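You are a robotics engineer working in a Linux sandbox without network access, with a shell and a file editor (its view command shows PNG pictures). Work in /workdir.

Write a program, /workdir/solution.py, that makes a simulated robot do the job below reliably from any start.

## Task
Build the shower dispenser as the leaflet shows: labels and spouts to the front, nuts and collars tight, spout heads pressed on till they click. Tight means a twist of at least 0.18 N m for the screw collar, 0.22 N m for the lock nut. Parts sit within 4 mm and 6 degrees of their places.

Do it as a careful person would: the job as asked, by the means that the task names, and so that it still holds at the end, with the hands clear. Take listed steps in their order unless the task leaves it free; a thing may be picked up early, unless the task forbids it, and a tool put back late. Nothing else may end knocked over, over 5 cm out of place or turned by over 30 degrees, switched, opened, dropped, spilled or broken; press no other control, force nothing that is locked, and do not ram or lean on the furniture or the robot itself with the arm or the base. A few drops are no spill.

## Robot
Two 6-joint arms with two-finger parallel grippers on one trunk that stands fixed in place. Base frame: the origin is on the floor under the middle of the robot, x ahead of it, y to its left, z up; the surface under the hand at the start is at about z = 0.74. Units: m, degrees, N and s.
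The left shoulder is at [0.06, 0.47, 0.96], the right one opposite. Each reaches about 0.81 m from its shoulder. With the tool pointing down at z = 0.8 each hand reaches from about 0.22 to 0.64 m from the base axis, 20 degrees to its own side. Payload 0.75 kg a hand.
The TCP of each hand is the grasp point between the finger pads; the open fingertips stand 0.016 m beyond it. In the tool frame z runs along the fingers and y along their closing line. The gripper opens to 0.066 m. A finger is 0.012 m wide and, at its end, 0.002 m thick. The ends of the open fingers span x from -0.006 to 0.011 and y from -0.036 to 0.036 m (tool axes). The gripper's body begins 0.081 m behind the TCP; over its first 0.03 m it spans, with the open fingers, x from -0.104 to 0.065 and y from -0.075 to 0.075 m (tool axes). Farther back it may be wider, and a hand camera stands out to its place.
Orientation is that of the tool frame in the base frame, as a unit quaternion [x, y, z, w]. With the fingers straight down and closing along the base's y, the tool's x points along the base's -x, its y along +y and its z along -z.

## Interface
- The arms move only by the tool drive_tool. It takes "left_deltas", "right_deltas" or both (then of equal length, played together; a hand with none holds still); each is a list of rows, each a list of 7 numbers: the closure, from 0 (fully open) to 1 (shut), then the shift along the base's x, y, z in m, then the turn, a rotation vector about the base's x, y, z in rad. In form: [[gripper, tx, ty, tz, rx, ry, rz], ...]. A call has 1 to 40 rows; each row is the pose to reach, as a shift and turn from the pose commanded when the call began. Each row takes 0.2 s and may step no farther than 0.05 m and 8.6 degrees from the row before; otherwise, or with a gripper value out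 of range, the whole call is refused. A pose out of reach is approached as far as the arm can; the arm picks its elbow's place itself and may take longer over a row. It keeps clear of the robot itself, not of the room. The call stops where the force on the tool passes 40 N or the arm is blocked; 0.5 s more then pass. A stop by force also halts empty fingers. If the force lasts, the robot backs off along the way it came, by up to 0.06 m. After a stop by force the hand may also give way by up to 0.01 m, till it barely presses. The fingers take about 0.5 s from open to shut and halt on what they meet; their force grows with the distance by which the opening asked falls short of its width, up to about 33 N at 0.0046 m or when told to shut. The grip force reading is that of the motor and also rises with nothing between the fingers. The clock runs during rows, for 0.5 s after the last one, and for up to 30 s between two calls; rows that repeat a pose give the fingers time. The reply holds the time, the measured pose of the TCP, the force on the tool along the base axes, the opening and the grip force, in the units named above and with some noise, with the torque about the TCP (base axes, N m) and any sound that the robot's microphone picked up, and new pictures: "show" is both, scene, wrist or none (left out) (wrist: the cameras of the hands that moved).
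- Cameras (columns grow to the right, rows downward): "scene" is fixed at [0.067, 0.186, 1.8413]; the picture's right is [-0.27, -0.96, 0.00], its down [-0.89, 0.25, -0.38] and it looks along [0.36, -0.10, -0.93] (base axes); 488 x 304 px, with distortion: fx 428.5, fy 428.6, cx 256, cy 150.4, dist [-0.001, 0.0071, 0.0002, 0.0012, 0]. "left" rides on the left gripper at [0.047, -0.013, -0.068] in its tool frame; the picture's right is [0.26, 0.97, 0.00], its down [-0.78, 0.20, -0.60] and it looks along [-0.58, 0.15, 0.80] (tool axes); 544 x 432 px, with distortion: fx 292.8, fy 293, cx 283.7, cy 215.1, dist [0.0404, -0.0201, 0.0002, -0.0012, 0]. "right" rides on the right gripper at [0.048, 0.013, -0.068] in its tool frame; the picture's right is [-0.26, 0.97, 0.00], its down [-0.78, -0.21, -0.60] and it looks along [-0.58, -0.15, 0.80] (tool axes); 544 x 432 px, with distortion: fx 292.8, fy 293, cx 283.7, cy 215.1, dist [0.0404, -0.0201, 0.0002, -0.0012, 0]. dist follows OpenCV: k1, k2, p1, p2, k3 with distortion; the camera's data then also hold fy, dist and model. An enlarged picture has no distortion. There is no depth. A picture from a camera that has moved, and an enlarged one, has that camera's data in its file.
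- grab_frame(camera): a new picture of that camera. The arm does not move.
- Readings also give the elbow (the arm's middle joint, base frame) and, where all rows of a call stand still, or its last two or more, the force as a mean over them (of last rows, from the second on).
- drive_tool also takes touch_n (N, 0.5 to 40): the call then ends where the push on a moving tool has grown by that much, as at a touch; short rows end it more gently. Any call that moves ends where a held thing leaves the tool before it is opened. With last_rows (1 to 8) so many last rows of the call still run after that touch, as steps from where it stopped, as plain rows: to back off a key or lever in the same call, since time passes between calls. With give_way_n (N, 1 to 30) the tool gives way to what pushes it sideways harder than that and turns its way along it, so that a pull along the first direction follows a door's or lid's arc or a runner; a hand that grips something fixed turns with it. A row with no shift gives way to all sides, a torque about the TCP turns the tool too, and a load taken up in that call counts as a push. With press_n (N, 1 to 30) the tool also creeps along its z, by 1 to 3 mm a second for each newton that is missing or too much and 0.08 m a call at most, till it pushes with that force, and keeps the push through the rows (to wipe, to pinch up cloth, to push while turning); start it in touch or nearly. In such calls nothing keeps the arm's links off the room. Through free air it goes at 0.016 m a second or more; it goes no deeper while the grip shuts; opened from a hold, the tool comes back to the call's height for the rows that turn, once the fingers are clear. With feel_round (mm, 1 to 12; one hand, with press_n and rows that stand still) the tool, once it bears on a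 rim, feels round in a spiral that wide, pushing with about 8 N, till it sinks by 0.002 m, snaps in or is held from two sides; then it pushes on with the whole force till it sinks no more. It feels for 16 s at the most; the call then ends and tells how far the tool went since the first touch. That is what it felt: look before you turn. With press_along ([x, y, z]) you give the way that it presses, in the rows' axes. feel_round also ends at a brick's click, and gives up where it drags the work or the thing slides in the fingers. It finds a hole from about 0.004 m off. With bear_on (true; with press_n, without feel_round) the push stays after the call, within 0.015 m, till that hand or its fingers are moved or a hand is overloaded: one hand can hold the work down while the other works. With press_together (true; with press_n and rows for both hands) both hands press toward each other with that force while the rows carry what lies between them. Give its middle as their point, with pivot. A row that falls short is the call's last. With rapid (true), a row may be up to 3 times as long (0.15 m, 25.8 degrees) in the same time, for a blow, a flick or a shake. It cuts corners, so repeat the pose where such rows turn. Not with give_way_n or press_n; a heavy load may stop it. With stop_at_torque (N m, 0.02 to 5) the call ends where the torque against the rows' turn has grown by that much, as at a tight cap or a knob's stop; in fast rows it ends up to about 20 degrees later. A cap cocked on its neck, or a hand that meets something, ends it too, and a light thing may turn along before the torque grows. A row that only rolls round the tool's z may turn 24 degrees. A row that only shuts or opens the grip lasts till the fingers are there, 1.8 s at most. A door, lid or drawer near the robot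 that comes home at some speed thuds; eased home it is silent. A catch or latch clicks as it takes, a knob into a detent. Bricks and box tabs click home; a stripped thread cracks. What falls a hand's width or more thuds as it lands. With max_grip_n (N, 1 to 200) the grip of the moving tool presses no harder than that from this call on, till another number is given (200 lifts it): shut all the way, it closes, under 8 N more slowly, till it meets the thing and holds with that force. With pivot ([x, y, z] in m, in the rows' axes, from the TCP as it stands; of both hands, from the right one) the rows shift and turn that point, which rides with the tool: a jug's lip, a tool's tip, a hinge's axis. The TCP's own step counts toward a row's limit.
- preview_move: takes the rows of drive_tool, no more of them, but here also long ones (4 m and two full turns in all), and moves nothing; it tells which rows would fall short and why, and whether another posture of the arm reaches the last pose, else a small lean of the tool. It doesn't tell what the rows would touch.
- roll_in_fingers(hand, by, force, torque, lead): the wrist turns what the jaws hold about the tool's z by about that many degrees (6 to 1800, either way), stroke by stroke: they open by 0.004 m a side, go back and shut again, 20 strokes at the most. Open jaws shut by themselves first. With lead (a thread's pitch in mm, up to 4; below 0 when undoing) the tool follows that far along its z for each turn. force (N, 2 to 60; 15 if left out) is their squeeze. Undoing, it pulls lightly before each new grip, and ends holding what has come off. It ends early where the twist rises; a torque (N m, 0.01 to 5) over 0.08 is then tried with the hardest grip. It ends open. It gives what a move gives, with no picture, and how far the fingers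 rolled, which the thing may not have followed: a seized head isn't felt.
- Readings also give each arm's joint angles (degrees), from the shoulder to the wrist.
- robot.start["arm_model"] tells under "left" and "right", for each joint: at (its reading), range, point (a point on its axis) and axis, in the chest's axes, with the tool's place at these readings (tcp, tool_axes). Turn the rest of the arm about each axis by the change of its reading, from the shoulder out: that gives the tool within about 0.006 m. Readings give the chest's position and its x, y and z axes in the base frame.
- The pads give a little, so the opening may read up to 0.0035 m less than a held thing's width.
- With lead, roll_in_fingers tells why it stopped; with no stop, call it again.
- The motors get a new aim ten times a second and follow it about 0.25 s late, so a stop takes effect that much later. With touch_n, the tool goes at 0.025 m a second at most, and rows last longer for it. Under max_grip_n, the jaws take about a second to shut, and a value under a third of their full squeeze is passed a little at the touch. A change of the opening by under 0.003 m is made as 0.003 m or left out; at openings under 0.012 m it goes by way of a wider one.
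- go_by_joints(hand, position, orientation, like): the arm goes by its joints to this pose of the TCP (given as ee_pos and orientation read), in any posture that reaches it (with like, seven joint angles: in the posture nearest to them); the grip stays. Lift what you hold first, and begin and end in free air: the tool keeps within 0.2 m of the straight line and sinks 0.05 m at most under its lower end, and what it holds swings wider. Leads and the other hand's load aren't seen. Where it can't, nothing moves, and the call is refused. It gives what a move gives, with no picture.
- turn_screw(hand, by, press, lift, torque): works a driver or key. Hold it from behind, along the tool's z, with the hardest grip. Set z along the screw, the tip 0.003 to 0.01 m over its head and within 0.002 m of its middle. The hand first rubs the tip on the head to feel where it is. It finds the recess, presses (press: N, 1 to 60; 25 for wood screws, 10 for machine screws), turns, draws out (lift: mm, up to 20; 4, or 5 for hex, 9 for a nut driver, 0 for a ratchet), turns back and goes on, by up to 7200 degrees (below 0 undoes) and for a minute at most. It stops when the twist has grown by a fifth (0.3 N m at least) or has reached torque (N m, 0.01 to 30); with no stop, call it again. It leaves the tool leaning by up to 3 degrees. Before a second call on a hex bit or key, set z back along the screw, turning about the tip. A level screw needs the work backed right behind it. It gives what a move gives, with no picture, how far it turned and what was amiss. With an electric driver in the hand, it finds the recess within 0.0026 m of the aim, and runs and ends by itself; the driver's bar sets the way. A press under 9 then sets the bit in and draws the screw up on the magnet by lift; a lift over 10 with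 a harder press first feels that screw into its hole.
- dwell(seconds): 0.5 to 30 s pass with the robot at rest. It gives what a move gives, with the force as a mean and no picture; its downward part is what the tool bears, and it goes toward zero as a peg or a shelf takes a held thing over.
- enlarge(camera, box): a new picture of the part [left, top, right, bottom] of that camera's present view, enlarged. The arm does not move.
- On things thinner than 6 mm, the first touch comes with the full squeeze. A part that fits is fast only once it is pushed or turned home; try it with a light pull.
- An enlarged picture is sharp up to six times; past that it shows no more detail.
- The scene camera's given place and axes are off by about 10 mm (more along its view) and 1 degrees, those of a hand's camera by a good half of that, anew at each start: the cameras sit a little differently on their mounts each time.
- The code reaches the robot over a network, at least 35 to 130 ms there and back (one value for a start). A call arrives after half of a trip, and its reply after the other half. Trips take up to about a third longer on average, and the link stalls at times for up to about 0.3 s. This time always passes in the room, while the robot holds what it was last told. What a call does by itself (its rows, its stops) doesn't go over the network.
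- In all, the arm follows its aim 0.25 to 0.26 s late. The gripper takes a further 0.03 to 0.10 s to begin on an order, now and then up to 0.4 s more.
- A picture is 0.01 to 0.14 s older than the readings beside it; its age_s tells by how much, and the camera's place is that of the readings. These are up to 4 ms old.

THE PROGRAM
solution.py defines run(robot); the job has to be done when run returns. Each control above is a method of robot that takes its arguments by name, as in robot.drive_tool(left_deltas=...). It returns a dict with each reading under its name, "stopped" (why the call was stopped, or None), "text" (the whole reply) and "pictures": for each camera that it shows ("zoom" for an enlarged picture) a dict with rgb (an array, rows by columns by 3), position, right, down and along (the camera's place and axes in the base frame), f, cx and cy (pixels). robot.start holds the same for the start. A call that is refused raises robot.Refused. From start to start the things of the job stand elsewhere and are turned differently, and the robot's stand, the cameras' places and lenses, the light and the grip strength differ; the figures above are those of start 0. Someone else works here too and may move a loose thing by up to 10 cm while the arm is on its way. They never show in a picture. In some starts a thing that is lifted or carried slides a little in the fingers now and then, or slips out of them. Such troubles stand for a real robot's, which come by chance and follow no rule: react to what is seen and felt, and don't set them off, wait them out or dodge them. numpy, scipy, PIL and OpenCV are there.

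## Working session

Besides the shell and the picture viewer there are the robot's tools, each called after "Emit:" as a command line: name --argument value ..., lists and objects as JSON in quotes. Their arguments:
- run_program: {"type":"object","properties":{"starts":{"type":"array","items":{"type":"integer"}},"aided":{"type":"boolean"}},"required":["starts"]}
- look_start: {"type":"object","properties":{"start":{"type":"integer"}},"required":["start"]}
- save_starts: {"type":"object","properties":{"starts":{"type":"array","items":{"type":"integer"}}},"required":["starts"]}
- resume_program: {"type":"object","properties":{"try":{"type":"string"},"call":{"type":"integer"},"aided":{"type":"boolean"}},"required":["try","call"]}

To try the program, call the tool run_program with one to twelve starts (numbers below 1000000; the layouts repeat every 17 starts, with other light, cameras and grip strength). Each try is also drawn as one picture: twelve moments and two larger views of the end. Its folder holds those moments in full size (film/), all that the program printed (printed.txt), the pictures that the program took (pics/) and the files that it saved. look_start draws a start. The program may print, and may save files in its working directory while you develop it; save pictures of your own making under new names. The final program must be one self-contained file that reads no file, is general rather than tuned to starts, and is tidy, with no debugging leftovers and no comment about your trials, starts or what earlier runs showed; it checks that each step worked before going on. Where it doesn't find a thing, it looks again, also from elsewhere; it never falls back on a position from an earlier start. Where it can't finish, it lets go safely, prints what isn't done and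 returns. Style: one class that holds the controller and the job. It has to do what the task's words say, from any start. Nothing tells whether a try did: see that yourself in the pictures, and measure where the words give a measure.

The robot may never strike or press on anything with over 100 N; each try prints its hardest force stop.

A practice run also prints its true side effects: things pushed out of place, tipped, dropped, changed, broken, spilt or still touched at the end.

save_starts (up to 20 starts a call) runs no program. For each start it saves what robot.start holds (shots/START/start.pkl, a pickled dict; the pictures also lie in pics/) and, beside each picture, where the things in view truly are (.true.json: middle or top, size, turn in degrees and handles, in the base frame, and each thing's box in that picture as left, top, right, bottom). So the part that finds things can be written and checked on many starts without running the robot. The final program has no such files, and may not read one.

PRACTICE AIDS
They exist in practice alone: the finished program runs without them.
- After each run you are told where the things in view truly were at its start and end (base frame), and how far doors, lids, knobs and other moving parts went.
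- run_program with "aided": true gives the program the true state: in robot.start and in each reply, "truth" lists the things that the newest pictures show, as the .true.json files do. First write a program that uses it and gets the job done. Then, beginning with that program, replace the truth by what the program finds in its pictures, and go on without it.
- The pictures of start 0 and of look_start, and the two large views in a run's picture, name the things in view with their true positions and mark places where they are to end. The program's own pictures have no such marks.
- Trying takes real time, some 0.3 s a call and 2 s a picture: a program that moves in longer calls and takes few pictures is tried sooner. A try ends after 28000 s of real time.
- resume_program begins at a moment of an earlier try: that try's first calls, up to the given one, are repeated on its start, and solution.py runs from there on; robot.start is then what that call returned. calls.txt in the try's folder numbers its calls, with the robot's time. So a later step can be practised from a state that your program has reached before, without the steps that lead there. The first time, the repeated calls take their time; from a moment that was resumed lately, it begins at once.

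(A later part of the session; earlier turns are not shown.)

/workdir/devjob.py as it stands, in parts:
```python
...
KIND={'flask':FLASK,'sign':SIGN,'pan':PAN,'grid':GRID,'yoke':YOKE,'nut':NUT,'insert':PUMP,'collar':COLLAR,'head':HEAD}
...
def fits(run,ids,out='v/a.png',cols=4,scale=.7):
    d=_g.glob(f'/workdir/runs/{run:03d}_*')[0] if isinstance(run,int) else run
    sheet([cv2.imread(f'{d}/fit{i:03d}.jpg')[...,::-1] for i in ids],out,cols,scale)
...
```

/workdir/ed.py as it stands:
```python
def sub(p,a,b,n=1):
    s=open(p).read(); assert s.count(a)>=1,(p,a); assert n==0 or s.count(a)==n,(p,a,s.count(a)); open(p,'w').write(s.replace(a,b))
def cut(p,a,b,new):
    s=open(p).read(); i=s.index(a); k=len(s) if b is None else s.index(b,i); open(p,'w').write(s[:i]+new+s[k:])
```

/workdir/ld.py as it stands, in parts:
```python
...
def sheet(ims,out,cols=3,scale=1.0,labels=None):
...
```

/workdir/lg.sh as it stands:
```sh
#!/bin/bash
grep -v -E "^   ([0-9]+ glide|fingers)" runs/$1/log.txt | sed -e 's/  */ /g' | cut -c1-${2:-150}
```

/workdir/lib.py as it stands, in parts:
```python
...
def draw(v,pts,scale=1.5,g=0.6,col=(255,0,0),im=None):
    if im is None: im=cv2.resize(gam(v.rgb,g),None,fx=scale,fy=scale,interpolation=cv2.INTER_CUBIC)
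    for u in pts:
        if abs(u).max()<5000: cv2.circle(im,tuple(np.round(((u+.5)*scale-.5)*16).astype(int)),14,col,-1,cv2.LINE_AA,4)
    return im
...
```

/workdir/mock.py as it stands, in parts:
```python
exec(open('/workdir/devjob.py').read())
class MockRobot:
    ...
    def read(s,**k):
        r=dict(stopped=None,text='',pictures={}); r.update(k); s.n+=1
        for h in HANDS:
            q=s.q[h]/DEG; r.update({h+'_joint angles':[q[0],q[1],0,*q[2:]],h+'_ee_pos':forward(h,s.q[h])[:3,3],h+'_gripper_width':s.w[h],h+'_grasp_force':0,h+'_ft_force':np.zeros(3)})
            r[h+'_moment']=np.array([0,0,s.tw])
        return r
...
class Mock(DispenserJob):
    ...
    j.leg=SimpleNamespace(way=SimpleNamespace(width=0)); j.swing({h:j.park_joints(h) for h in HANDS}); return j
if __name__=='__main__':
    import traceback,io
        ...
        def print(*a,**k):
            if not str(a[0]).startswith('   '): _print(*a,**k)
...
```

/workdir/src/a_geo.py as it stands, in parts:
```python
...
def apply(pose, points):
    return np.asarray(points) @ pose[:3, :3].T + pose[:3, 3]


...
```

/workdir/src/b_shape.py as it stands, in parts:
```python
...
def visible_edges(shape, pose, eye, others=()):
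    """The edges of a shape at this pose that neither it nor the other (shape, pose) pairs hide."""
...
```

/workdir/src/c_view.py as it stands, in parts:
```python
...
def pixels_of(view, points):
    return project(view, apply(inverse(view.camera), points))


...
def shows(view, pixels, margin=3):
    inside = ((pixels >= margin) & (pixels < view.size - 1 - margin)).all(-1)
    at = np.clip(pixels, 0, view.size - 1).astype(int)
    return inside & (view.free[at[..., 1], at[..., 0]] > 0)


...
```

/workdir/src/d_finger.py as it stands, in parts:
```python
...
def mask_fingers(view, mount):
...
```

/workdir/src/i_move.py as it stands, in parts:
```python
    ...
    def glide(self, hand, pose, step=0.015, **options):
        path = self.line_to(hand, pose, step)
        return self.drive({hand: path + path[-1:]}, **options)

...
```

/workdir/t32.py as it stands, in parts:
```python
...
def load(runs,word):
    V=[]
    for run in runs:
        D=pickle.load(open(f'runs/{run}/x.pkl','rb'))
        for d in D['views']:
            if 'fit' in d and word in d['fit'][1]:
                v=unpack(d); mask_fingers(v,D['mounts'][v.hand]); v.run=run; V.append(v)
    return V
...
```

```bash
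cd /workdir; sed -n 1,60p v/mon.txt | cut -c1-100 | awk 'NR<32'; for s in 100 101 102 103 104 105 106 107; do echo "== $s"; grep -E "Starting over|Error|DONE|FEEL" runs/032_start$s/log.txt | cut -c1-200; grep MARK runs/032_start$s/log.txt | tail -1; done
```

```text
03:15:18
Mem:            3984         330        3599          13         279        3654
%CPU   RSS ELAPSED CMD
 0.3 13676   15285 /process_api --firecracker-init --addr 0.0.0.0:2024 --max-ws-buffer-size 32768 --
 0.0  5080   15279 bash /dev/fd/3
 0.0  4172       0 /bin/bash ./mon.sh
 0.0  3960       0 ps -eo pcpu,rss,etimes,cmd --sort=-rss
 0.0  3412       0 cut -c1-110
 0.0  3276       0 bash /dev/fd/3
 0.0  3256       0 head -13
 0.0  2916       0 bash /dev/fd/3
 0.0  1080   15279 line_io_tools/binary_backend --uid 1000 --gid 1000 --startup-timeout 60 --env {"A
 0.0     0   15285 [kthreadd]
03:17:18
Mem:            3984        1465        2348          13         395        2518
%CPU   RSS ELAPSED CMD
 0.3 22120   15405 /process_api --firecracker-init --addr 0.0.0.0:2024 --max-ws-buffer-size 32768 --
03:19:18
== 100
   FEEL 326 ['the left tool went since the first touch: [-0.0051, 0.0006, -0.0027]']
   FEEL 383 ['the left tool went since the first touch: [0.001, 0.0009, -0.0006]']
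   FEEL 392 ['the left tool went since the first touch: [0.0033, -0.0008, -0.0058]', 'stopped in row 5 (left hand): it sank and bears again, or is held from two sides; the commanded pose is now the me
   FEEL 445 ['the left tool went since the first touch: [0.0, -0.0021, -0.0024]', 'stopped in row 5 (left hand): it sank and bears again, or is held from two sides; the commanded pose is now the measu
Starting over: the lock nut slipped out.
Starting over: the lock nut is not where it was.
Starting over: the lock nut is not where it was.
   FEEL 500 ['the left tool went since the first touch: [0.0121, -0.0011, -0.0092]']
Starting over: the fingers missed the lock nut.
   FEEL 553 ['the left tool went since the first touch: [-0.0015, 0.0004, -0.0033]', 'stopped in row 5 (left hand): it sank and bears again, or is held from two sides; the commanded pose is now the me
    try: j.build(); print('DONE',j.robot.n,round(time.time()-j.t0))
    raise RuntimeError("no grasp is found")
RuntimeError: no grasp is found
== MARK c17 534 real 1108 cpu 164 sim 1054
== 101
   FEEL 174 ['the left tool went since the first touch: [-0.0041, 0.0029, -0.0028]']
   FEEL 183 ['the left tool went since the first touch: [-0.0006, 0.0049, -0.0138]', 'stopped in row 5 (left hand): it sank and bears again, or is held from two sides; the commanded pose is now the me
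   FEEL 193 ['the left tool went since the first touch: [-0.0003, -0.0002, -0.0006]']
Starting over: the body wash sign does not go into its place.
   FEEL 205 ['the left tool went since the first touch: [0.0024, 0.0027, -0.0004]']
   FEEL 214 ['the left tool went since the first touch: [-0.0013, -0.0025, -0.0002]']
   FEEL 223 ['the left tool went since the first touch: [0.0022, 0.0017, -0.0006]']
    raise RuntimeError("the %s does not go into its place" % load.part.name)
RuntimeError: the body wash sign does not go into its place
    try: j.build(); print('DONE',j.robot.n,round(time.time()-j.t0))
    raise RuntimeError("the %s does not go into its place" % load.part.name)
RuntimeError: the body wash sign does not go into its place
== MARK c02 156 real 409 cpu 66 sim 292
== 102
   FEEL 139 ['the left tool went since the first touch: [0.0011, 0.0007, -0.0045]']
   FEEL 165 ['the left tool went since the first touch: [-0.0008, -0.0005, -0.0045]', 'stopped in row 5 (left hand): it sank and bears again, or is held from two sides; the commanded pose is now the m
   FEEL 192 ['the left tool went since the first touch: [-0.0033, 0.0035, -0.0019]']
   FEEL 202 ['the left tool went since the first touch: [-0.003, 0.0042, -0.002]']
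   FEEL 272 ['the left tool went since the first touch: [0.0001, 0.0016, -0.0005]']
   FEEL 281 ['the left tool went since the first touch: [-0.0022, 0.0011, -0.0003]']
   FEEL 287 ['the left tool went since the first touch: [0.0015, -0.0022, 0.0]']
Starting over: the shampoo sign does not go into its place.
   FEEL 298 ['the left tool went since the first touch: [0.0025, 0.0018, 0.0]']
   FEEL 426 ['the left tool went since the first touch: [-0.0015, -0.0002, -0.0007]']
   FEEL 437 ['the left tool went since the first touch: [-0.0053, 0.003, -0.0074]', 'stopped in row 5 (left hand): it sank and bears again, or is held from two sides; the commanded pose is now the mea
Starting over: out of the right arm's reach.
    raise RuntimeError("out of the %s arm's reach" % hand)
RuntimeError: out of the right arm's reach
    try: j.build(); print('DONE',j.robot.n,round(time.time()-j.t0))
    raise RuntimeError("out of the %s arm's reach" % hand)
RuntimeError: out of the right arm's reach
== MARK c13 554 real 1288 cpu 139 sim 1232
== 103
Starting over: the right arm was stopped on its way.
Starting over: the fingers missed the drip grid.
Starting over: the fingers missed the drip grid.
Starting over: the fingers missed the drip grid.
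Starting over: the fingers missed the drip grid.
Starting over: the fingers missed the drip grid.
    try: j.build(); print('DONE',j.robot.n,round(time.time()-j.t0))
    raise RuntimeError("no grasp is found")
RuntimeError: no grasp is found
== MARK c07 255 real 543 cpu 87 sim 468
== 104
Starting over: the drip pan is not where it was.
    try: j.build(); print('DONE',j.robot.n,round(time.time()-j.t0))
    raise RuntimeError("no grasp is found")
RuntimeError: no grasp is found
== MARK c01 131 real 390 cpu 64 sim 269
== 105
   FEEL 220 ['the right tool went since the first touch: [-0.0012, 0.0041, -0.0004]']
   FEEL 269 ['the left tool went since the first touch: [0.0003, -0.0004, -0.0008]']
   FEEL 278 ['the left tool went since the first touch: [-0.0017, 0.0009, -0.0017]']
   FEEL 287 ['the left tool went since the first touch: [0.0026, -0.0022, -0.0013]']
   FEEL 333 ['the right tool went since the first touch: [-0.0007, 0.0004, -0.0019]']
   FEEL 364 ['the right tool went since the first touch: [0.0016, 0.0024, -0.0014]']
   FEEL 373 ['the right tool went since the first touch: [-0.0007, 0.0003, -0.0004]']
   FEEL 382 ['the right tool went since the first touch: [-0.0001, 0.0002, -0.0013]']
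Starting over: the conditioner flask does not go into its place.
   FEEL 465 ['the left tool went since the first touch: [0.003, 0.0024, -0.0018]']
   FEEL 474 ['the left tool went since the first touch: [0.0021, -0.0005, -0.0014]']
   FEEL 483 ['the left tool went since the first touch: [0.0021, -0.0018, -0.0014]']
Starting over: the shampoo flask does not go into its place.
   FEEL 931 ['the right tool went since the first touch: [-0.0003, 0.0038, -0.0003]']
   FEEL 943 ['the right tool went since the first touch: [-0.0017, 0.0021, -0.0004]']
Starting over: out of the right arm's reach.
    raise RuntimeError("out of the %s arm's reach" % hand)
RuntimeError: out of the right arm's reach
    try: j.build(); print('DONE',j.robot.n,round(time.time()-j.t0))
    raise RuntimeError("the %s arm was stopped on its way" % hand)
RuntimeError: the right arm was stopped on its way
== MARK c22 910 real 2149 cpu 210 sim 2035
== 106
    try: j.build(); print('DONE',j.robot.n,round(time.time()-j.t0))
    raise RuntimeError("no grasp is found")
RuntimeError: no grasp is found
== MARK c07 273 real 573 cpu 86 sim 478
== 107
   FEEL 179 ['the left tool went since the first touch: [0.0002, 0.0005, -0.0011]']
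   FEEL 188 ['the left tool went since the first touch: [-0.0051, 0.0015, -0.0141]', 'stopped in row 5 (left hand): it sank and bears again, or is held from two sides; the commanded pose is now the me
   FEEL 232 ['the left tool went since the first touch: [0.0051, -0.0009, -0.0003]']
   FEEL 261 ['the left tool went since the first touch: [-0.0007, 0.0011, -0.0011]']
   FEEL 270 ['the left tool went since the first touch: [-0.0013, 0.0042, -0.0015]']
   FEEL 279 ['the left tool went since the first touch: [0.0014, -0.0025, -0.0002]']
Starting over: the body wash flask does not go into its place.
   FEEL 315 ['the left tool went since the first touch: [0.0011, 0.0009, -0.0011]']
   FEEL 324 ['the left tool went since the first touch: [0.0016, -0.0018, -0.0011]']
   FEEL 333 ['the left tool went since the first touch: [0.001, -0.002, -0.0005]']
Starting over: the body wash flask does not go into its place.
   FEEL 444 ['the right tool went since the first touch: [-0.0027, -0.0023, -0.0076]', 'stopped in row 5 (right hand): it sank and bears again, or is held from two sides; the commanded pose is now the
   FEEL 933 ['the right tool went since the first touch: [-0.0043, -0.0043, 0.0003]']
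   FEEL 947 ['the right tool went since the first touch: [-0.0038, -0.0025, -0.0075]', 'stopped in row 5 (right hand): it sank and bears again, or is held from two sides; the commanded pose is now the
   FEEL 1026 ['the right tool went since the first touch: [-0.0023, -0.0018, -0.0007]']
DONE 1060 2763
== MARK c22 1037 real 2718 cpu 190 sim 2357
```

```bash
cd /workdir && sed -n '/MARK c02/,$p' runs/032_start101/log.txt | sed -e 's/  */ /g' | cut -c1-130 | head -62
```

```text
== MARK c02 156 real 409 cpu 66 sim 292
CARRY body wash sign l g5 lean-40 az270>90 c3.8 span to [-42. -72. 22.]
 fingers {'left': (21, 0.021, 0.1)}
 fit#17 body wash sign rest share 0.53 n106 [-0.36 1. -0.04 0. -0.01 1.77]
 160 glide z51.0 miss [-1.93 0.8 0.8 ] rot [-0.03 0.18 -0.35] push 0.5 
 fit#18 body wash sign rest share 0.53 n106 [ 0.54 -0.42 -0.02 -0.03 -0.03 -0.44]
 162 glide z29.5 miss [-0.52 1.63 -0.56] rot [-0.02 0.09 0.12] push -0.5 
 163 glide z29.5 miss [-0.28 1.67 -0.97] rot [0.19 0.17 0.28] push 0.4 
 164 glide z29.5 miss [ 0.39 -0.42 0.27] rot [ 0.2 -0.04 0.05] push -5.7 
 fingers {'left': (0, 0.0038, 32.9)}
 166 glide z25.2 miss [-1.12 0.88 0.25] rot [ 0.18 0.11 -0.02] push -3.6 
 fit#19 body wash sign held share 0.16 n46 [ 0.91 0.38 0.05 0.02 -0.15 -0.25]
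 fit#20 body wash sign held share 0.41 n43 [ 2.59 0.08 3.09 -0.02 0.24 -0.04]
 fit#21 body wash sign held share 0.40 n44 [-0.26 0.22 0.38 0.01 0.03 -0.09]
 fit#22 body wash sign held share 0.47 n46 [-0.57 0.11 1.77 0.03 -1.89 -0.07]
 171 glide z39.0 miss [ 0.01 0.19 -0.27] rot [ 0.04 -0. 0.15] push 0.3 
 172 glide* z28.7 miss [ 1.26 -3.16 9.74] rot [-1.07 -0.18 -0.14] push 5.0 
 173 glide z40.5 miss [-0.01 -0.35 -1.77] rot [ 0.05 -0.08 0.05] push -3.7 
 FEEL 174 ['the left tool went since the first touch: [-0.0041, 0.0029, -0.0028]']
 175 glide z48.0 miss [-0.33 2.52 -9.6 ] rot [ 0.56 -0.15 -0.22] push 3.1 
 fit#23 body wash sign held share 0.33 n47 [-0.2 0.26 0.27 0.03 -0.14 -0.12]
 fit#24 body wash sign held share 0.46 n47 [ 0.34 0.12 1.73 0.01 -1.69 -0.04]
 177 glide z39.0 miss [ 0.41 -3.29 1.52] rot [-0.33 0.2 0.1 ] push 8.5 
 178 glide z39.0 miss [-0.29 -2.22 1.79] rot [-0.27 0.01 0.32] push 5.8 
 179 glide z39.0 miss [-0.47 -1.11 1.81] rot [-0.22 -0.16 0.39] push 6.4 
 180 glide z39.0 miss [-0.02 -0.99 1.53] rot [-0.28 0.09 -0.36] push 9.9 
 181 glide* z30.5 miss [ 1.25 -2.88 9.51] rot [-0.79 0.02 -0.09] push 16.0 
 182 glide z42.0 miss [-0.65 0.48 -1.54] rot [0.3 0.09 0.11] push 4.7 
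 STOPPED stopped in row 5 (left hand): it sank and bears again, or is held from two sides; the commanded pose is now the measured 
 FEEL 183 ['the left tool went since the first touch: [-0.0006, 0.0049, -0.0138]', 'stopped in row 5 (left hand): it sank and bear
 184 glide z48.0 miss [-1.37 1.2 -5.6 ] rot [ 0.55 0.1 -0.07] push -1.1 
 fit#25 body wash sign held share 0.41 n47 [-0.13 -0. 0.01 -0.08 0.21 0.09]
 fit#26 body wash sign held share 0.46 n48 [-0.06 0.01 0.04 -0.06 1.54 0.08]
 186 glide z39.0 miss [-0.45 1.83 -3.58] rot [-0.04 0.06 0.02] push 1.4 
 187 glide z39.0 miss [ 0.51 0.65 -2.55] rot [0.05 0.09 0.07] push 1.0 
 188 glide z39.0 miss [ 0.26 0.75 -2.5 ] rot [0.07 0.25 0.22] push -1.7 
 189 glide z39.0 miss [-0.32 1.01 -2.45] rot [0.17 0.32 0.18] push -3.3 
 190 glide* z26.5 miss [0.95 0.68 2.13] rot [0.19 0.2 0.25] push 2.1 
 191 glide* z19.0 miss [1.36 0.51 7.31] rot [-0.23 0.25 0.07] push 6.9 
 192 glide z28.3 miss [-0.56 0.21 -1.62] rot [0.13 0.39 0.17] push -4.2 
 FEEL 193 ['the left tool went since the first touch: [-0.0003, -0.0002, -0.0006]']
 194 glide z48.0 miss [ -2.17 2.16 -20.73] rot [1.47 0.26 0.16] push -0.1 
Starting over: the body wash sign does not go into its place.
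 195 glide z39.3 miss [ 0.01 1.23 -9.32] rot [ 0.59 -0.27 0.25] push -1.2 
 fit#27 body wash sign held share 0.38 n48 [ 0.11 -0.06 -0.14 -0.01 0.08 0.01]
 fit#28 body wash sign held share 0.42 n45 [ 0.24 -0.08 -2.89 0. 0.21 0.04]
 199 glide z16.5 miss [-0.12 -0.11 2.8 ] rot [-0.51 -0.46 -0.3 ] push 4.8 
 200 glide z16.5 miss [ 0.77 -0.24 2.6 ] rot [-0.18 -0.56 0.13] push 5.3 
 201 glide z16.5 miss [ 1.11 -0.35 2.44] rot [ 0.03 -0.47 0.18] push 8.2 
 202 glide z16.5 miss [ 1.4 -0.2 2.26] rot [ 0.14 -0.52 -0.03] push 9.9 
 203 glide* z8.8 miss [ 3.2 -0.62 9.37] rot [ 0.32 -1.02 0.18] push 18.1 
 204 glide z20.2 miss [-0.18 -0.39 -1.31] rot [-0.23 0.01 -0.1 ] push -2.7 
 FEEL 205 ['the left tool went since the first touch: [0.0024, 0.0027, -0.0004]']
 206 glide z25.5 miss [-1.74 -0.85 -6.98] rot [-0.16 0.53 0.02] push -4.6 
 fit#29 body wash sign held share 0.33 n46 [-0.01 -0.04 -0.11 -0.01 0.04 0.03]
 fit#30 body wash sign held share 0.44 n47 [ 0.13 0.09 3.14 -0.03 2.48 -0.02]
 208 glide z16.5 miss [-0.34 -1.28 -3.82] rot [-0.38 0.16 0.07] push -0.7 
 209 glide z16.5 miss [-1.47 -0.53 -3.63] rot [-0.28 0.27 0.05] push -0.3 
 210 glide z16.5 miss [-1.51 -0.2 -3.31] rot [-0.29 0.4 -0.03] push -8.3 
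 211 glide z16.5 miss [-0.62 -0.2 -1.96] rot [-0.13 0.18 -0.03] push -5.8 
 212 glide* z4.6 miss [ 2.73 -1.49 7.55] rot [-0.22 -0.75 -0.26] push 13.5 
 213 glide z14.1 miss [-0.67 -0.12 -1.39] rot [-0.22 0.24 -0.34] push -4.7 
```

```bash
cd /workdir && cat > an.py <<'E'
exec(open('/workdir/devjob.py').read())
K={k.name:k for k in list(KIND.values())+SIGNS+FLASKS+[LEAFLET]}
_D={}
def data(run):
    if run not in _D: _D[run]=pickle.load(open(f'/workdir/runs/{run}/x.pkl','rb'))
    return _D[run]
def getview(run,m):
    v=SimpleNamespace(**m); v.rgb=cv2.imread(f'/workdir/runs/{run}/pics/{v.call:03d}_{v.hand}.png')[...,::-1].copy(); v.free=np.ones(v.rgb.shape[:2],np.uint8); v.blurred={}; v.run=run; v.meta={}
    mask_fingers(v,data(run)['mounts'][v.hand]); return v
def fitview(run,n):
    for m in data(run)['views']:
        for f in m.get('fits',[]):
            if f[0]==n: v=getview(run,m); v.fit=f; return v
def tile(v,Ps,k=2,w=120,h=110,name=None,g=.6,text=None):
    S=K[name or v.fit[1]].shape; im=None
    for P,col in zip(Ps,((255,0,0),(0,255,0),(0,128,255))):
        px=pixels_of(v,apply(P,visible_edges(S,P,v.camera[:3,3])[0])); al=px; px=px[shows(v,px)]; im=draw(v,px,k,g,col,im)
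    c=np.clip((px if len(px) else al).mean(0),(w,h),(544-w,432-h)).astype(int)
    return cv2.putText(im[(c[1]-h)*k:(c[1]+h)*k,(c[0]-w)*k:(c[0]+w)*k][::-1,::-1].copy(),text or f'{v.run[-3:]} {v.fit[0]}',(5,20),0,.7,(255,255,0),2)
if __name__=='__main__':
    L=[]; a=sys.argv[2:]+[None]*4
    for run,ids in eval(sys.argv[1]):
        run=_g.glob('/workdir/runs/'+run.replace('_','_start'))[0].split('/')[-1]
        for n in ids:
            v=fitview(run,n); L.append(tile(v,[v.fit[3]],int(a[2] or 2),int(a[3] or 120),int(int(a[3] or 120)*.8)))
    sheet(L,'v/a.png',int(a[0] or 4),float(a[1] or .8))
E
python an.py "[('032_101',[17,18,19,20,22,24,26,28])]" 4 .8 3 80
```

```text
[ WARN:0@0.454] global loadsave.cpp:275 findDecoder imread_('/workdir/runs/032_start101/pics/159_left.png'): can't open/read file: check file path/integrity
Traceback (most recent call last):
  File "/workdir/an.py", line 25, in <module>
    v=fitview(run,n); L.append(tile(v,[v.fit[3]],int(a[2] or 2),int(a[3] or 120),int(int(a[3] or 120)*.8)))
  File "/workdir/an.py", line 13, in fitview
    if f[0]==n: v=getview(run,m); v.fit=f; return v
                  ~~~~~~~^^^^^^^
  File "/workdir/an.py", line 8, in getview
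    v=SimpleNamespace(**m); v.rgb=cv2.imread(f'/workdir/runs/{run}/pics/{v.call:03d}_{v.hand}.png')[...,::-1].copy(); v.free=np.ones(v.rgb.shape[:2],np.uint8); v.blurred={}; v.run=run; v.meta={}
                                  ~~~~~~~~~~~~~~~~~~~~~~~~~~~~~~~~~~~~~~~~~~~~~~~~~~~~~~~~~~~~~~~~~^^^^^^^^^^
TypeError: 'NoneType' object is not subscriptable
```

View /workdir/v/a.png

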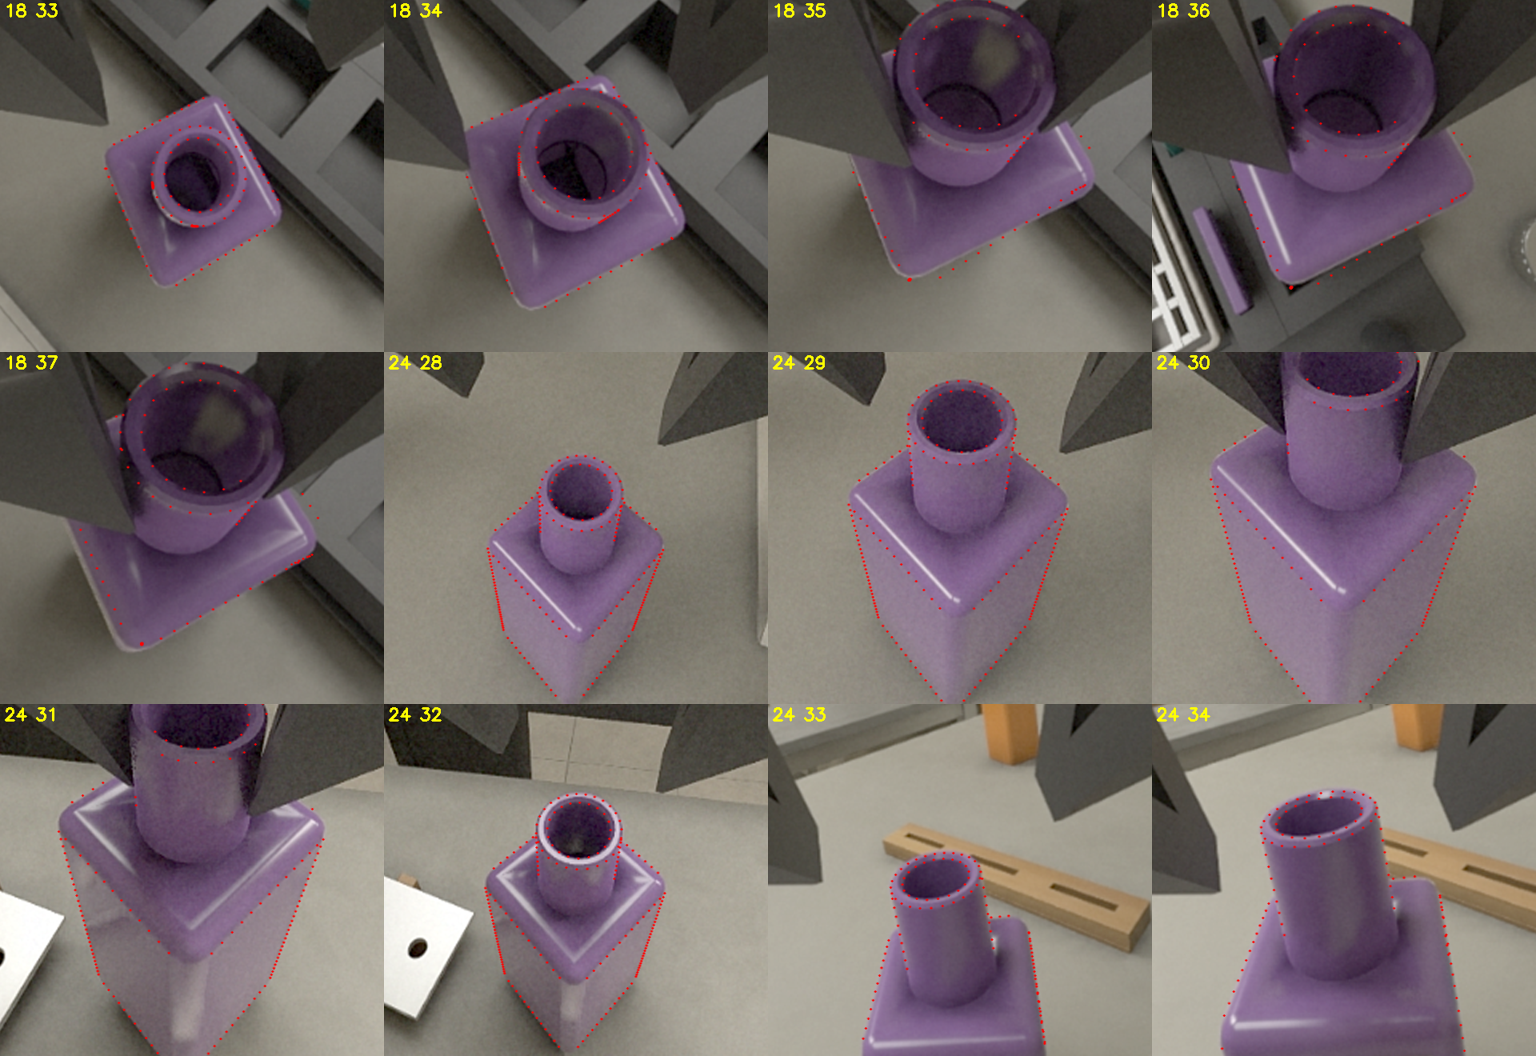

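```bash
cd /workdir && ls runs/032_start101/pics | grep png | tr '\n' ' '; echo; grep -n grab runs/032_start101/calls.txt | awk '{print $1}' | tr '\n' ' ' | tail -c 400; for s in 100 102 105 107; do ls runs/032_start$s/pics/*.png | wc -l; grep -c grab runs/032_start$s/calls.txt; done; ls runs/032_start107/pics | grep png | tr '\n' ' '
```

```text
000_left.png 000_right.png 000_scene.png 004_left.png 005_right.png 007_left.png 008_right.png 010_left.png 011_right.png 014_left.png 018_left.png 020_left.png 023_left.png 025_left.png 028_left.png 031_left.png 034_left.png 036_left.png 038_left.png 041_left.png 043_left.png 046_left.png 048_left.png 051_left.png 053_left.png 056_left.png 058_left.png 061_left.png 065_right.png 068_right.png 070_right.png 073_right.png 076_right.png 078_right.png 081_right.png 083_right.png 086_right.png 088_right.png 091_right.png 093_right.png 096_right.png 098_right.png 100_right.png 103_right.png 106_right.png 108_right.png 111_right.png 114_left.png 115_right.png 117_left.png 118_right.png 121_left.png 122_right.png 124_left.png 125_right.png 127_left.png 128_right.png 130_left.png 131_right.png 133_left.png 134_right.png 138_left.png 141_left.png 144_left.png 149_left.png 153_left.png 162_left.png 165_left.png 168_left.png 170_left.png 174_left.png 177_left.png 185_left.png 189_left.png 191_left.png 197_left.png 201_left.png 208_left.png 218_left.png 232_left.png 242_left.png 252_left.png 
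45:45 47:47 49:49 52:52 54:54 56:56 58:58 60:60 62:62 64:64 66:66 68:68 70:70 72:72 74:74 76:76 78:78 80:80 82:82 84:84 86:86 88:88 91:91 92:92 94:94 95:95 97:97 98:98 100:100 101:101 103:103 104:104 106:106 107:107 109:109 110:110 113:113 116:116 118:118 123:123 126:126 135:135 137:137 140:140 142:142 146:146 148:148 156:156 159:159 161:161 167:167 170:170 176:176 185:185 198:198 207:207 216:216 165
162
145
142
193
190
192
189
000_left.png 000_right.png 000_scene.png 003_left.png 005_right.png 007_left.png 008_right.png 010_left.png 011_right.png 014_left.png 018_left.png 020_left.png 023_left.png 025_left.png 027_left.png 030_left.png 033_left.png 035_left.png 037_left.png 040_left.png 042_left.png 045_left.png 047_left.png 050_left.png 052_left.png 055_left.png 057_left.png 060_left.png 064_right.png 066_right.png 069_right.png 071_right.png 074_right.png 076_right.png 079_right.png 081_right.png 084_right.png 086_right.png 089_right.png 091_right.png 094_right.png 096_right.png 098_right.png 101_right.png 103_right.png 1045_right.png 1048_right.png 1050_right.png 1055_right.png 1058_right.png 105_right.png 1069_right.png 1074_right.png 1076_right.png 107_right.png 1080_right.png 1082_right.png 1091_right.png 1100_right.png 1103_right.png 1105_right.png 1109_right.png 1112_right.png 111_left.png 1122_right.png 112_right.png 114_left.png 115_right.png 117_left.png 118_right.png 120_left.png 121_right.png 124_left.png 125_right.png 127_left.png 128_right.png 130_left.png 131_right.png 135_right.png 139_left.png 142_left.png 145_left.png 149_left.png 153_left.png 162_left.png 165_left.png 168_left.png 170_left.png 174_left.png 178_left.png 187_left.png 191_left.png 193_left.png 198_left.png 201_left.png 211_left.png 223_left.png 226_left.png 228_left.png 232_left.png 236_left.png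 246_left.png 249_left.png 252_left.png 256_left.png 258_left.png 268_left.png 277_left.png 280_left.png 283_left.png 287_left.png 289_left.png 299_left.png 309_left.png 321_left.png 331_left.png 333_left.png 336_left.png 338_left.png 344_left.png 347_left.png 356_left.png 366_left.png 378_left.png 388_left.png 390_left.png 393_left.png 395_left.png 400_left.png 402_left.png 414_left.png 417_left.png 419_left.png 425_left.png 428_left.png 441_left.png 445_left.png 447_left.png 451_left.png 454_left.png 465_left.png 468_right.png 472_right.png 474_right.png 479_right.png 481_right.png 493_right.png 497_right.png 499_right.png 503_right.png 505_right.png 514_right.png 518_left.png 520_left.png 524_left.png 527_left.png 611_left.png 616_right.png 618_right.png 622_right.png 625_right.png 707_right.png 710_right.png 712_right.png 717_right.png 719_right.png 742_right.png 745_right.png 747_right.png 752_right.png 754_right.png 775_right.png 778_right.png 780_right.png 784_right.png 786_right.png 806_right.png 809_right.png 811_right.png 816_right.png 818_right.png 910_right.png 913_right.png 915_right.png 919_right.png 922_right.png 971_right.png 974_right.png 976_right.png 981_right.png 983_right.png 996_right.png 
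```

```bash
cd /workdir && python - <<'E'
from ed import *
sub('an.py',"cv2.imread(f'/workdir/runs/{run}/pics/{v.call:03d}_{v.hand}.png')","cv2.imread(sorted((f for f in _g.glob(f'/workdir/runs/{run}/pics/*.png') if '/000_' not in f),key=lambda f:int(f.split('/')[-1].split('_')[0]))[[x is m for x in data(run)['views']].index(True)])")
E
python an.py "[('032_101',[17,18,19,20,22,24,26,28])]" 4 .8 3 80
```

```text
(no output)
```

View /workdir/v/a.png

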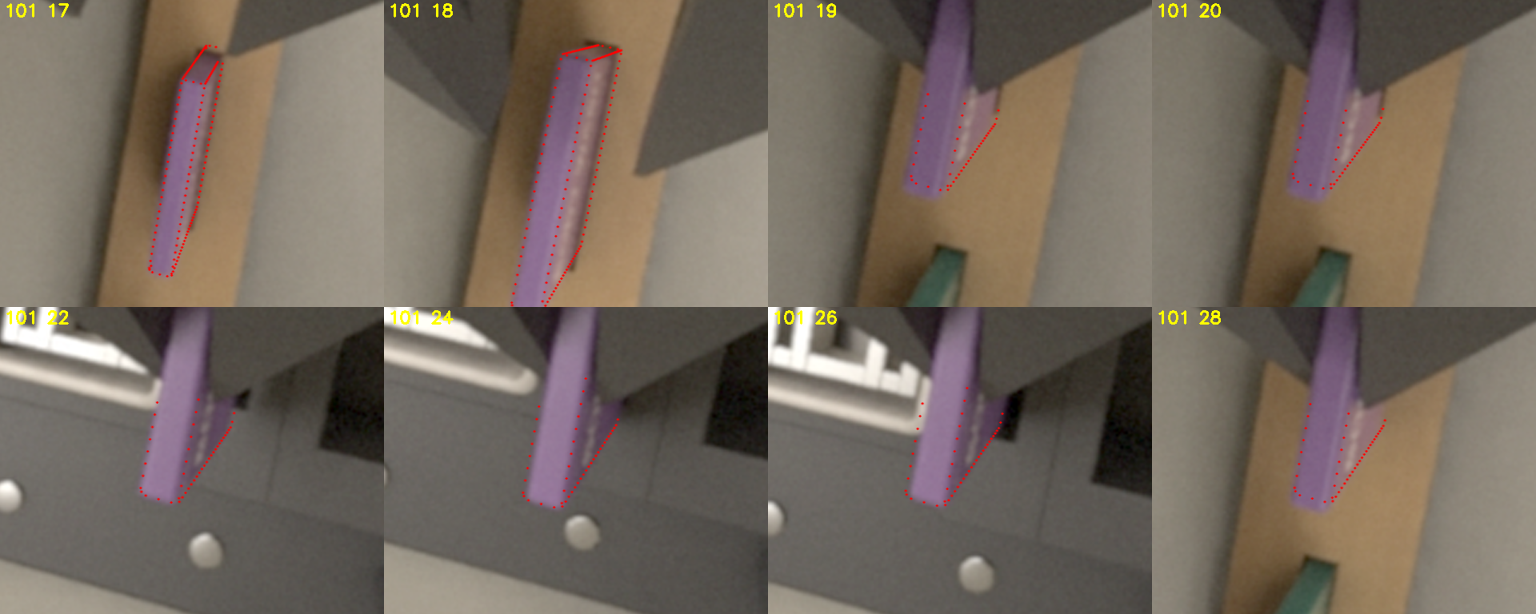

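```bash
cd /workdir && cat > ins.py <<'E'
import re,glob,sys
for d in sorted(glob.glob('/workdir/runs/%s_*'%sys.argv[1])):
    L=open(d+'/log.txt').read().split('CARRY ')[1:]; print('==',d[-8:])
    for c in L:
        h=c.split('\n')[0]; out=[]; last=None; ls=c.split('\n')
        for i,l in enumerate(ls):
            m=re.match(r'\s+\d+ glide(\*?) z(\S+) miss \[(.*?)\].*push (\S+)',l)
            if m:
                z=float(m[2]); ms=[float(x) for x in m[3].split()]
                if m[1] and float(m[4])>2.5: out.append('%.0f'%(z+ms[2]))
            if 'FEEL' in l: out.append('F'+('+' if 'sank' in l else '-'))
            if 'Starting' in l: out.append('X')
            if 'RESULT' in l: out.append(re.sub(r'\s+',' ',l[l.index('['):]))
        if 'F' in ''.join(out) or 'X' in out or len(sys.argv)>2: print(' ',re.sub(r' span.*to.*','',h),' '.join(out))
E
python ins.py 032
```

```text
== start100
  conditioner flask l g26 lean40 az15>15 c3.0 34 F- 6 [-0.99 0.3 -0.51 0. 0. -0.47]
  locking yoke l g48 lean20 az270>270 c1.6 137 F- 133 F+ 112 [-0.66 0.34 0.29 0. 0. -0.08]
  lock nut l g27 lean0 az315>105 c2.7 125 F+ X
  lock nut l g27 lean10 az60>345 c2.7 X
  lock nut l g27 lean-12 az60>315 c2.8 X
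  lock nut l g27 lean20 az60>15 c3.0 127 F- X
  lock nut l g27 lean0 az255>105 c2.7 124 F+ [ -0.76 -0.99 0.41 0. 0. -150. ]
== start101
  body wash sign l g5 lean-40 az270>90 c3.8 38 F- 40 F+ 26 F- X 18 F- 12 F- 10 F-
== start102
  drip pan l g2 lean0 az270>90 c0.6 10 F- [ 4.85 -0.15 1.57 0. 0. 179.89]
  drip pan l g2 lean0 az270>90 c0.7 10 F+ [ 2.22 -0. 2. 0. 0. 179.9 ]
  drip grid l g4 lean0 az270>90 c2.2 15 F- 15 F- 11 [ -2.67 -0.75 0.3 0. 0. -179.9 ]
  shampoo sign l g5 lean0 az90>90 c1.2 29 F- 32 F- 32 F- X 12 F- 8
  locking yoke l g48 lean10 az270>270 c1.8 126 F- 119 F+ [-0.53 2.63 0.12 0. 0. -0.08]
  lock nut r g27 lean-12 az45>45 c2.8 122 X
== start103
  drip grid r g4 lean0 az90>90 c1.0 X
  drip grid r g4 lean10 az90>90 c1.1 X
  drip grid r g4 lean-12 az270>270 c1.2 X
  drip grid r g4 lean20 az90>90 c1.6 X
  drip grid r g4 lean-25 az270>270 c1.8 X
  drip grid r g4 lean0 az90>90 c2.1 X
== start104
  drip pan l g2 lean10 az90>270 c0.8 X
== start105
  body wash sign r g41 lean30 az0>0 c4.1 37 F- 23 [-0.96 -0.48 0.18 0. 0. 0.64]
  shampoo sign l g41 lean-25 az180>180 c3.6 36 F- 41 F- 26 F- [ 0.69 0.76 0.44 0. 0. -0.04]
  body wash flask r g26 lean20 az60>60 c1.9 34 F- 5 [-0.97 -0.7 -0.74 0. 0. -2.49]
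  conditioner flask r g26 lean40 az15>15 c2.9 33 F- 33 F- 33 F- X
  shampoo flask l g26 lean30 az300>300 c2.4 33 F- 34 F- 35 F- X -0
  screw collar r g34 lean40 az270>75 c7.0 140 F- 137 F- X
== start106
== start107
  body wash sign l g5 lean-40 az90>90 c3.9 36 F- 36 F+ [-0.34 0.94 -0.44 0. 0. -0.12]
  shampoo sign l g5 lean10 az270>270 c1.3 35 F- 22 [-0.27 0.32 -0.57 0. 0. 0.19]
  body wash flask l g26 lean40 az285>285 c4.6 35 F- 35 F- 35 F- X -0
  body wash flask l g26 lean40 az285>285 c5.8 F- 34 F- 34 F- X -0
  locking yoke r g48 lean-25 az270>270 c1.6 117 F+ [-0.03 -0.97 -0.53 0. 0. -0.38]
  screw collar r g34 lean10 az120>120 c3.0 139 F- 138 F+ [-0.04 -1.21 0.59 0. 0. 0. ]
  spout head r g27 lean20 az30>30 c1.5 171 F- 160 [ 1.29 -1.75 -1.05 0. 0. 1. ]
```

```bash
cd /workdir && ./lg.sh 032_start107 120 | awk '/cand body wash flask/ || /CARRY body wash flask/,/XXXX/' | grep -v -E "MARK|cand [^b]|label|run |tight" | sed -n '/CARRY body wash flask/,/CARRY conditioner flask/p' | cut -c1-110; grep "cand body wash flask" runs/032_start107/log.txt; grep -E "cand (conditioner|shampoo) flask" runs/032_start105/log.txt
```

```text
CARRY body wash flask l g26 lean40 az285>285 c4.6 span to [ 0. -72. 6.]
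 fit#42 body wash flask rest share 0.61 n115 [-0.47 0.32 -0.48 -0.02 0.06 -0.93]
 fit#43 body wash flask rest share 0.57 n116 [ 0.1 0.21 -0.03 -0.08 0.05 0.11]
 fit#44 body wash flask held share 0.52 n89 [ 0.07 -0.52 -0.03 -0.21 0.45 -0.14]
 fit#45 body wash flask held share 0.57 n92 [ 2.14 -0.37 -0.32 -0.1 3.66 1.45]
 fit#46 body wash flask held share 0.45 n89 [-0.02 -0.01 -0.14 0. 0.14 0.3 ]
 fit#47 body wash flask held share 0.60 n92 [ 1.48 -0.14 -0.2 -0.05 2.9 1.41]
 FEEL 261 ['the left tool went since the first touch: [-0.0007, 0.0011, -0.0011]']
 fit#48 body wash flask held share 0.30 n88 [-1.26 -0.43 0.39 -0.1 1.26 -0.67]
 fit#49 body wash flask held share 0.43 n90 [-1.62 -0.02 2.49 -0.03 6.06 -0.98]
 FEEL 270 ['the left tool went since the first touch: [-0.0013, 0.0042, -0.0015]']
 fit#50 body wash flask held share 0.44 n90 [-0.12 -0.11 0.87 -0.05 -0.59 0.54]
 fit#51 body wash flask held share 0.43 n85 [-2.36 -0.2 -0.68 -0.09 0.52 0.28]
 FEEL 279 ['the left tool went since the first touch: [0.0014, -0.0025, -0.0002]']
Starting over: the body wash flask does not go into its place.
 fit#52 body wash flask held share 0.58 n91 [ 0.15 -0.17 -0.22 -0.05 -0.16 0.13]
 fit#53 body wash flask held share 0.54 n91 [-0.95 0.02 0.78 -0.02 -0.8 0.05]
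 cand body wash flask ['0.45/0.60', '0.00/0.16', '0.00/0.21'] [565.57 193.12 739.35] 129 0
CARRY body wash flask l g26 lean40 az285>285 c5.8 span to [ 0. -72. 6.]
 fit#54 body wash flask rest share 0.59 n118 [-0.22 -0.52 -0.68 -0.05 0.1 -1.7 ]
 fit#55 body wash flask rest share 0.59 n114 [ 0.13 0.27 -0.07 -0.07 0.08 -0.35]
 fit#56 body wash flask held share 0.50 n91 [-0.35 -0.69 -0.28 -0.28 0.07 -0.57]
 fit#57 body wash flask held share 0.47 n92 [ 2.62 -0.26 0.12 -0.05 3.35 -3.31]
 fit#58 body wash flask held share 0.44 n91 [-0.07 -0.15 0.72 0.05 0.37 0.65]
 fit#59 body wash flask held share 0.58 n90 [ 1.32 -0.31 0.74 -0.06 3.03 1.88]
 FEEL 315 ['the left tool went since the first touch: [0.0011, 0.0009, -0.0011]']
 fit#60 body wash flask held share 0.25 n89 [-0.81 -0.32 -0.58 -0.18 0.74 -0.39]
 fit#61 body wash flask held share 0.51 n86 [-1.74 -0.12 0.76 -0.09 7.34 0.22]
 FEEL 324 ['the left tool went since the first touch: [0.0016, -0.0018, -0.0011]']
 fit#62 body wash flask held share 0.51 n86 [-0.54 -0.26 1.35 -0.18 0.27 -0.32]
 fit#63 body wash flask held share 0.42 n71 [-0.15 -0.02 1.91 -0.02 1.57 -1.4 ]
 FEEL 333 ['the left tool went since the first touch: [0.001, -0.002, -0.0005]']
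Starting over: the body wash flask does not go into its place.
 fit#64 body wash flask held share 0.57 n90 [ 0.45 0.03 1.39 -0.18 -0.94 0.06]
 fit#65 body wash flask held share 0.61 n89 [ 0.36 0.04 1.42 -0.19 -1.19 0.05]
 cand body wash flask ['0.39/0.59', '0.00/0.17', '0.00/0.12'] [569.33 196.39 739.82] 127 0
CARRY body wash flask l g26 lean50 az285>285 c5.1 span to [ 0. -72. 6.]
 fit#66 body wash flask rest share 0.56 n110 [-0.98 1.69 -0.53 -0.04 0.08 1.13]
 fit#67 body wash flask rest share 0.53 n110 [ 1.07 -1.64 -0.57 0.03 0.09 -2.11]
 fit#68 body wash flask held share 0.74 n90 [-0.32 -0.05 1.23 -0.03 -0.28 0.66]
 fit#69 body wash flask held share 0.75 n90 [-0.4 -0.03 1.24 -0.05 -0.37 0.75]
 fit#70 body wash flask held share 0.68 n90 [-0.17 -0.01 -0.2 -0.01 0.07 0.12]
 fit#71 body wash flask held share 0.71 n90 [ 0.22 0.01 -1.39 -0.06 0.91 0.27]
 fit#72 body wash flask rest share 0.63 n111 [-0.23 0.58 -0.45 -0. 0.14 0.78]
 RESULT body wash flask [-0.23 0.58 -0.45 0. 0. 0.78]
CARRY conditioner flask l g26 lean-25 az105>105 c2.1 span to [0. 0. 6.]
 cand body wash flask ['0.39/0.59', '0.00/0.16', '0.00/0.15'] [558.81 187.33 739.24] -141 0
 cand body wash flask ['0.45/0.60', '0.00/0.16', '0.00/0.21'] [565.57 193.12 739.35] 129 0
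 cand body wash flask ['0.39/0.59', '0.00/0.17', '0.00/0.12'] [569.33 196.39 739.82] 127 0
 cand shampoo flask ['0.32/0.51', '0.00/0.17', '0.00/0.12'] [547.09 221.54 739.13] -170 0
 cand conditioner flask ['0.26/0.51', '0.00/0.16', '0.00/0.15'] [ 662.91 -124.42  739.76] 96 0
 cand conditioner flask ['0.22/0.42', '0.00/0.13', '0.00/0.15'] [ 651.77 -124.49  738.5 ] -173 0
 cand shampoo flask ['0.43/0.63', '0.00/0.19', '0.00/0.18'] [548.98 223.09 739.22] -174 0
```

```bash
cd /workdir && python an.py "[('032_107',[42,43,44,45,46,47,48,49,52,68,70,72])]" 4 .7 2 136
```

```text
(no output)
```

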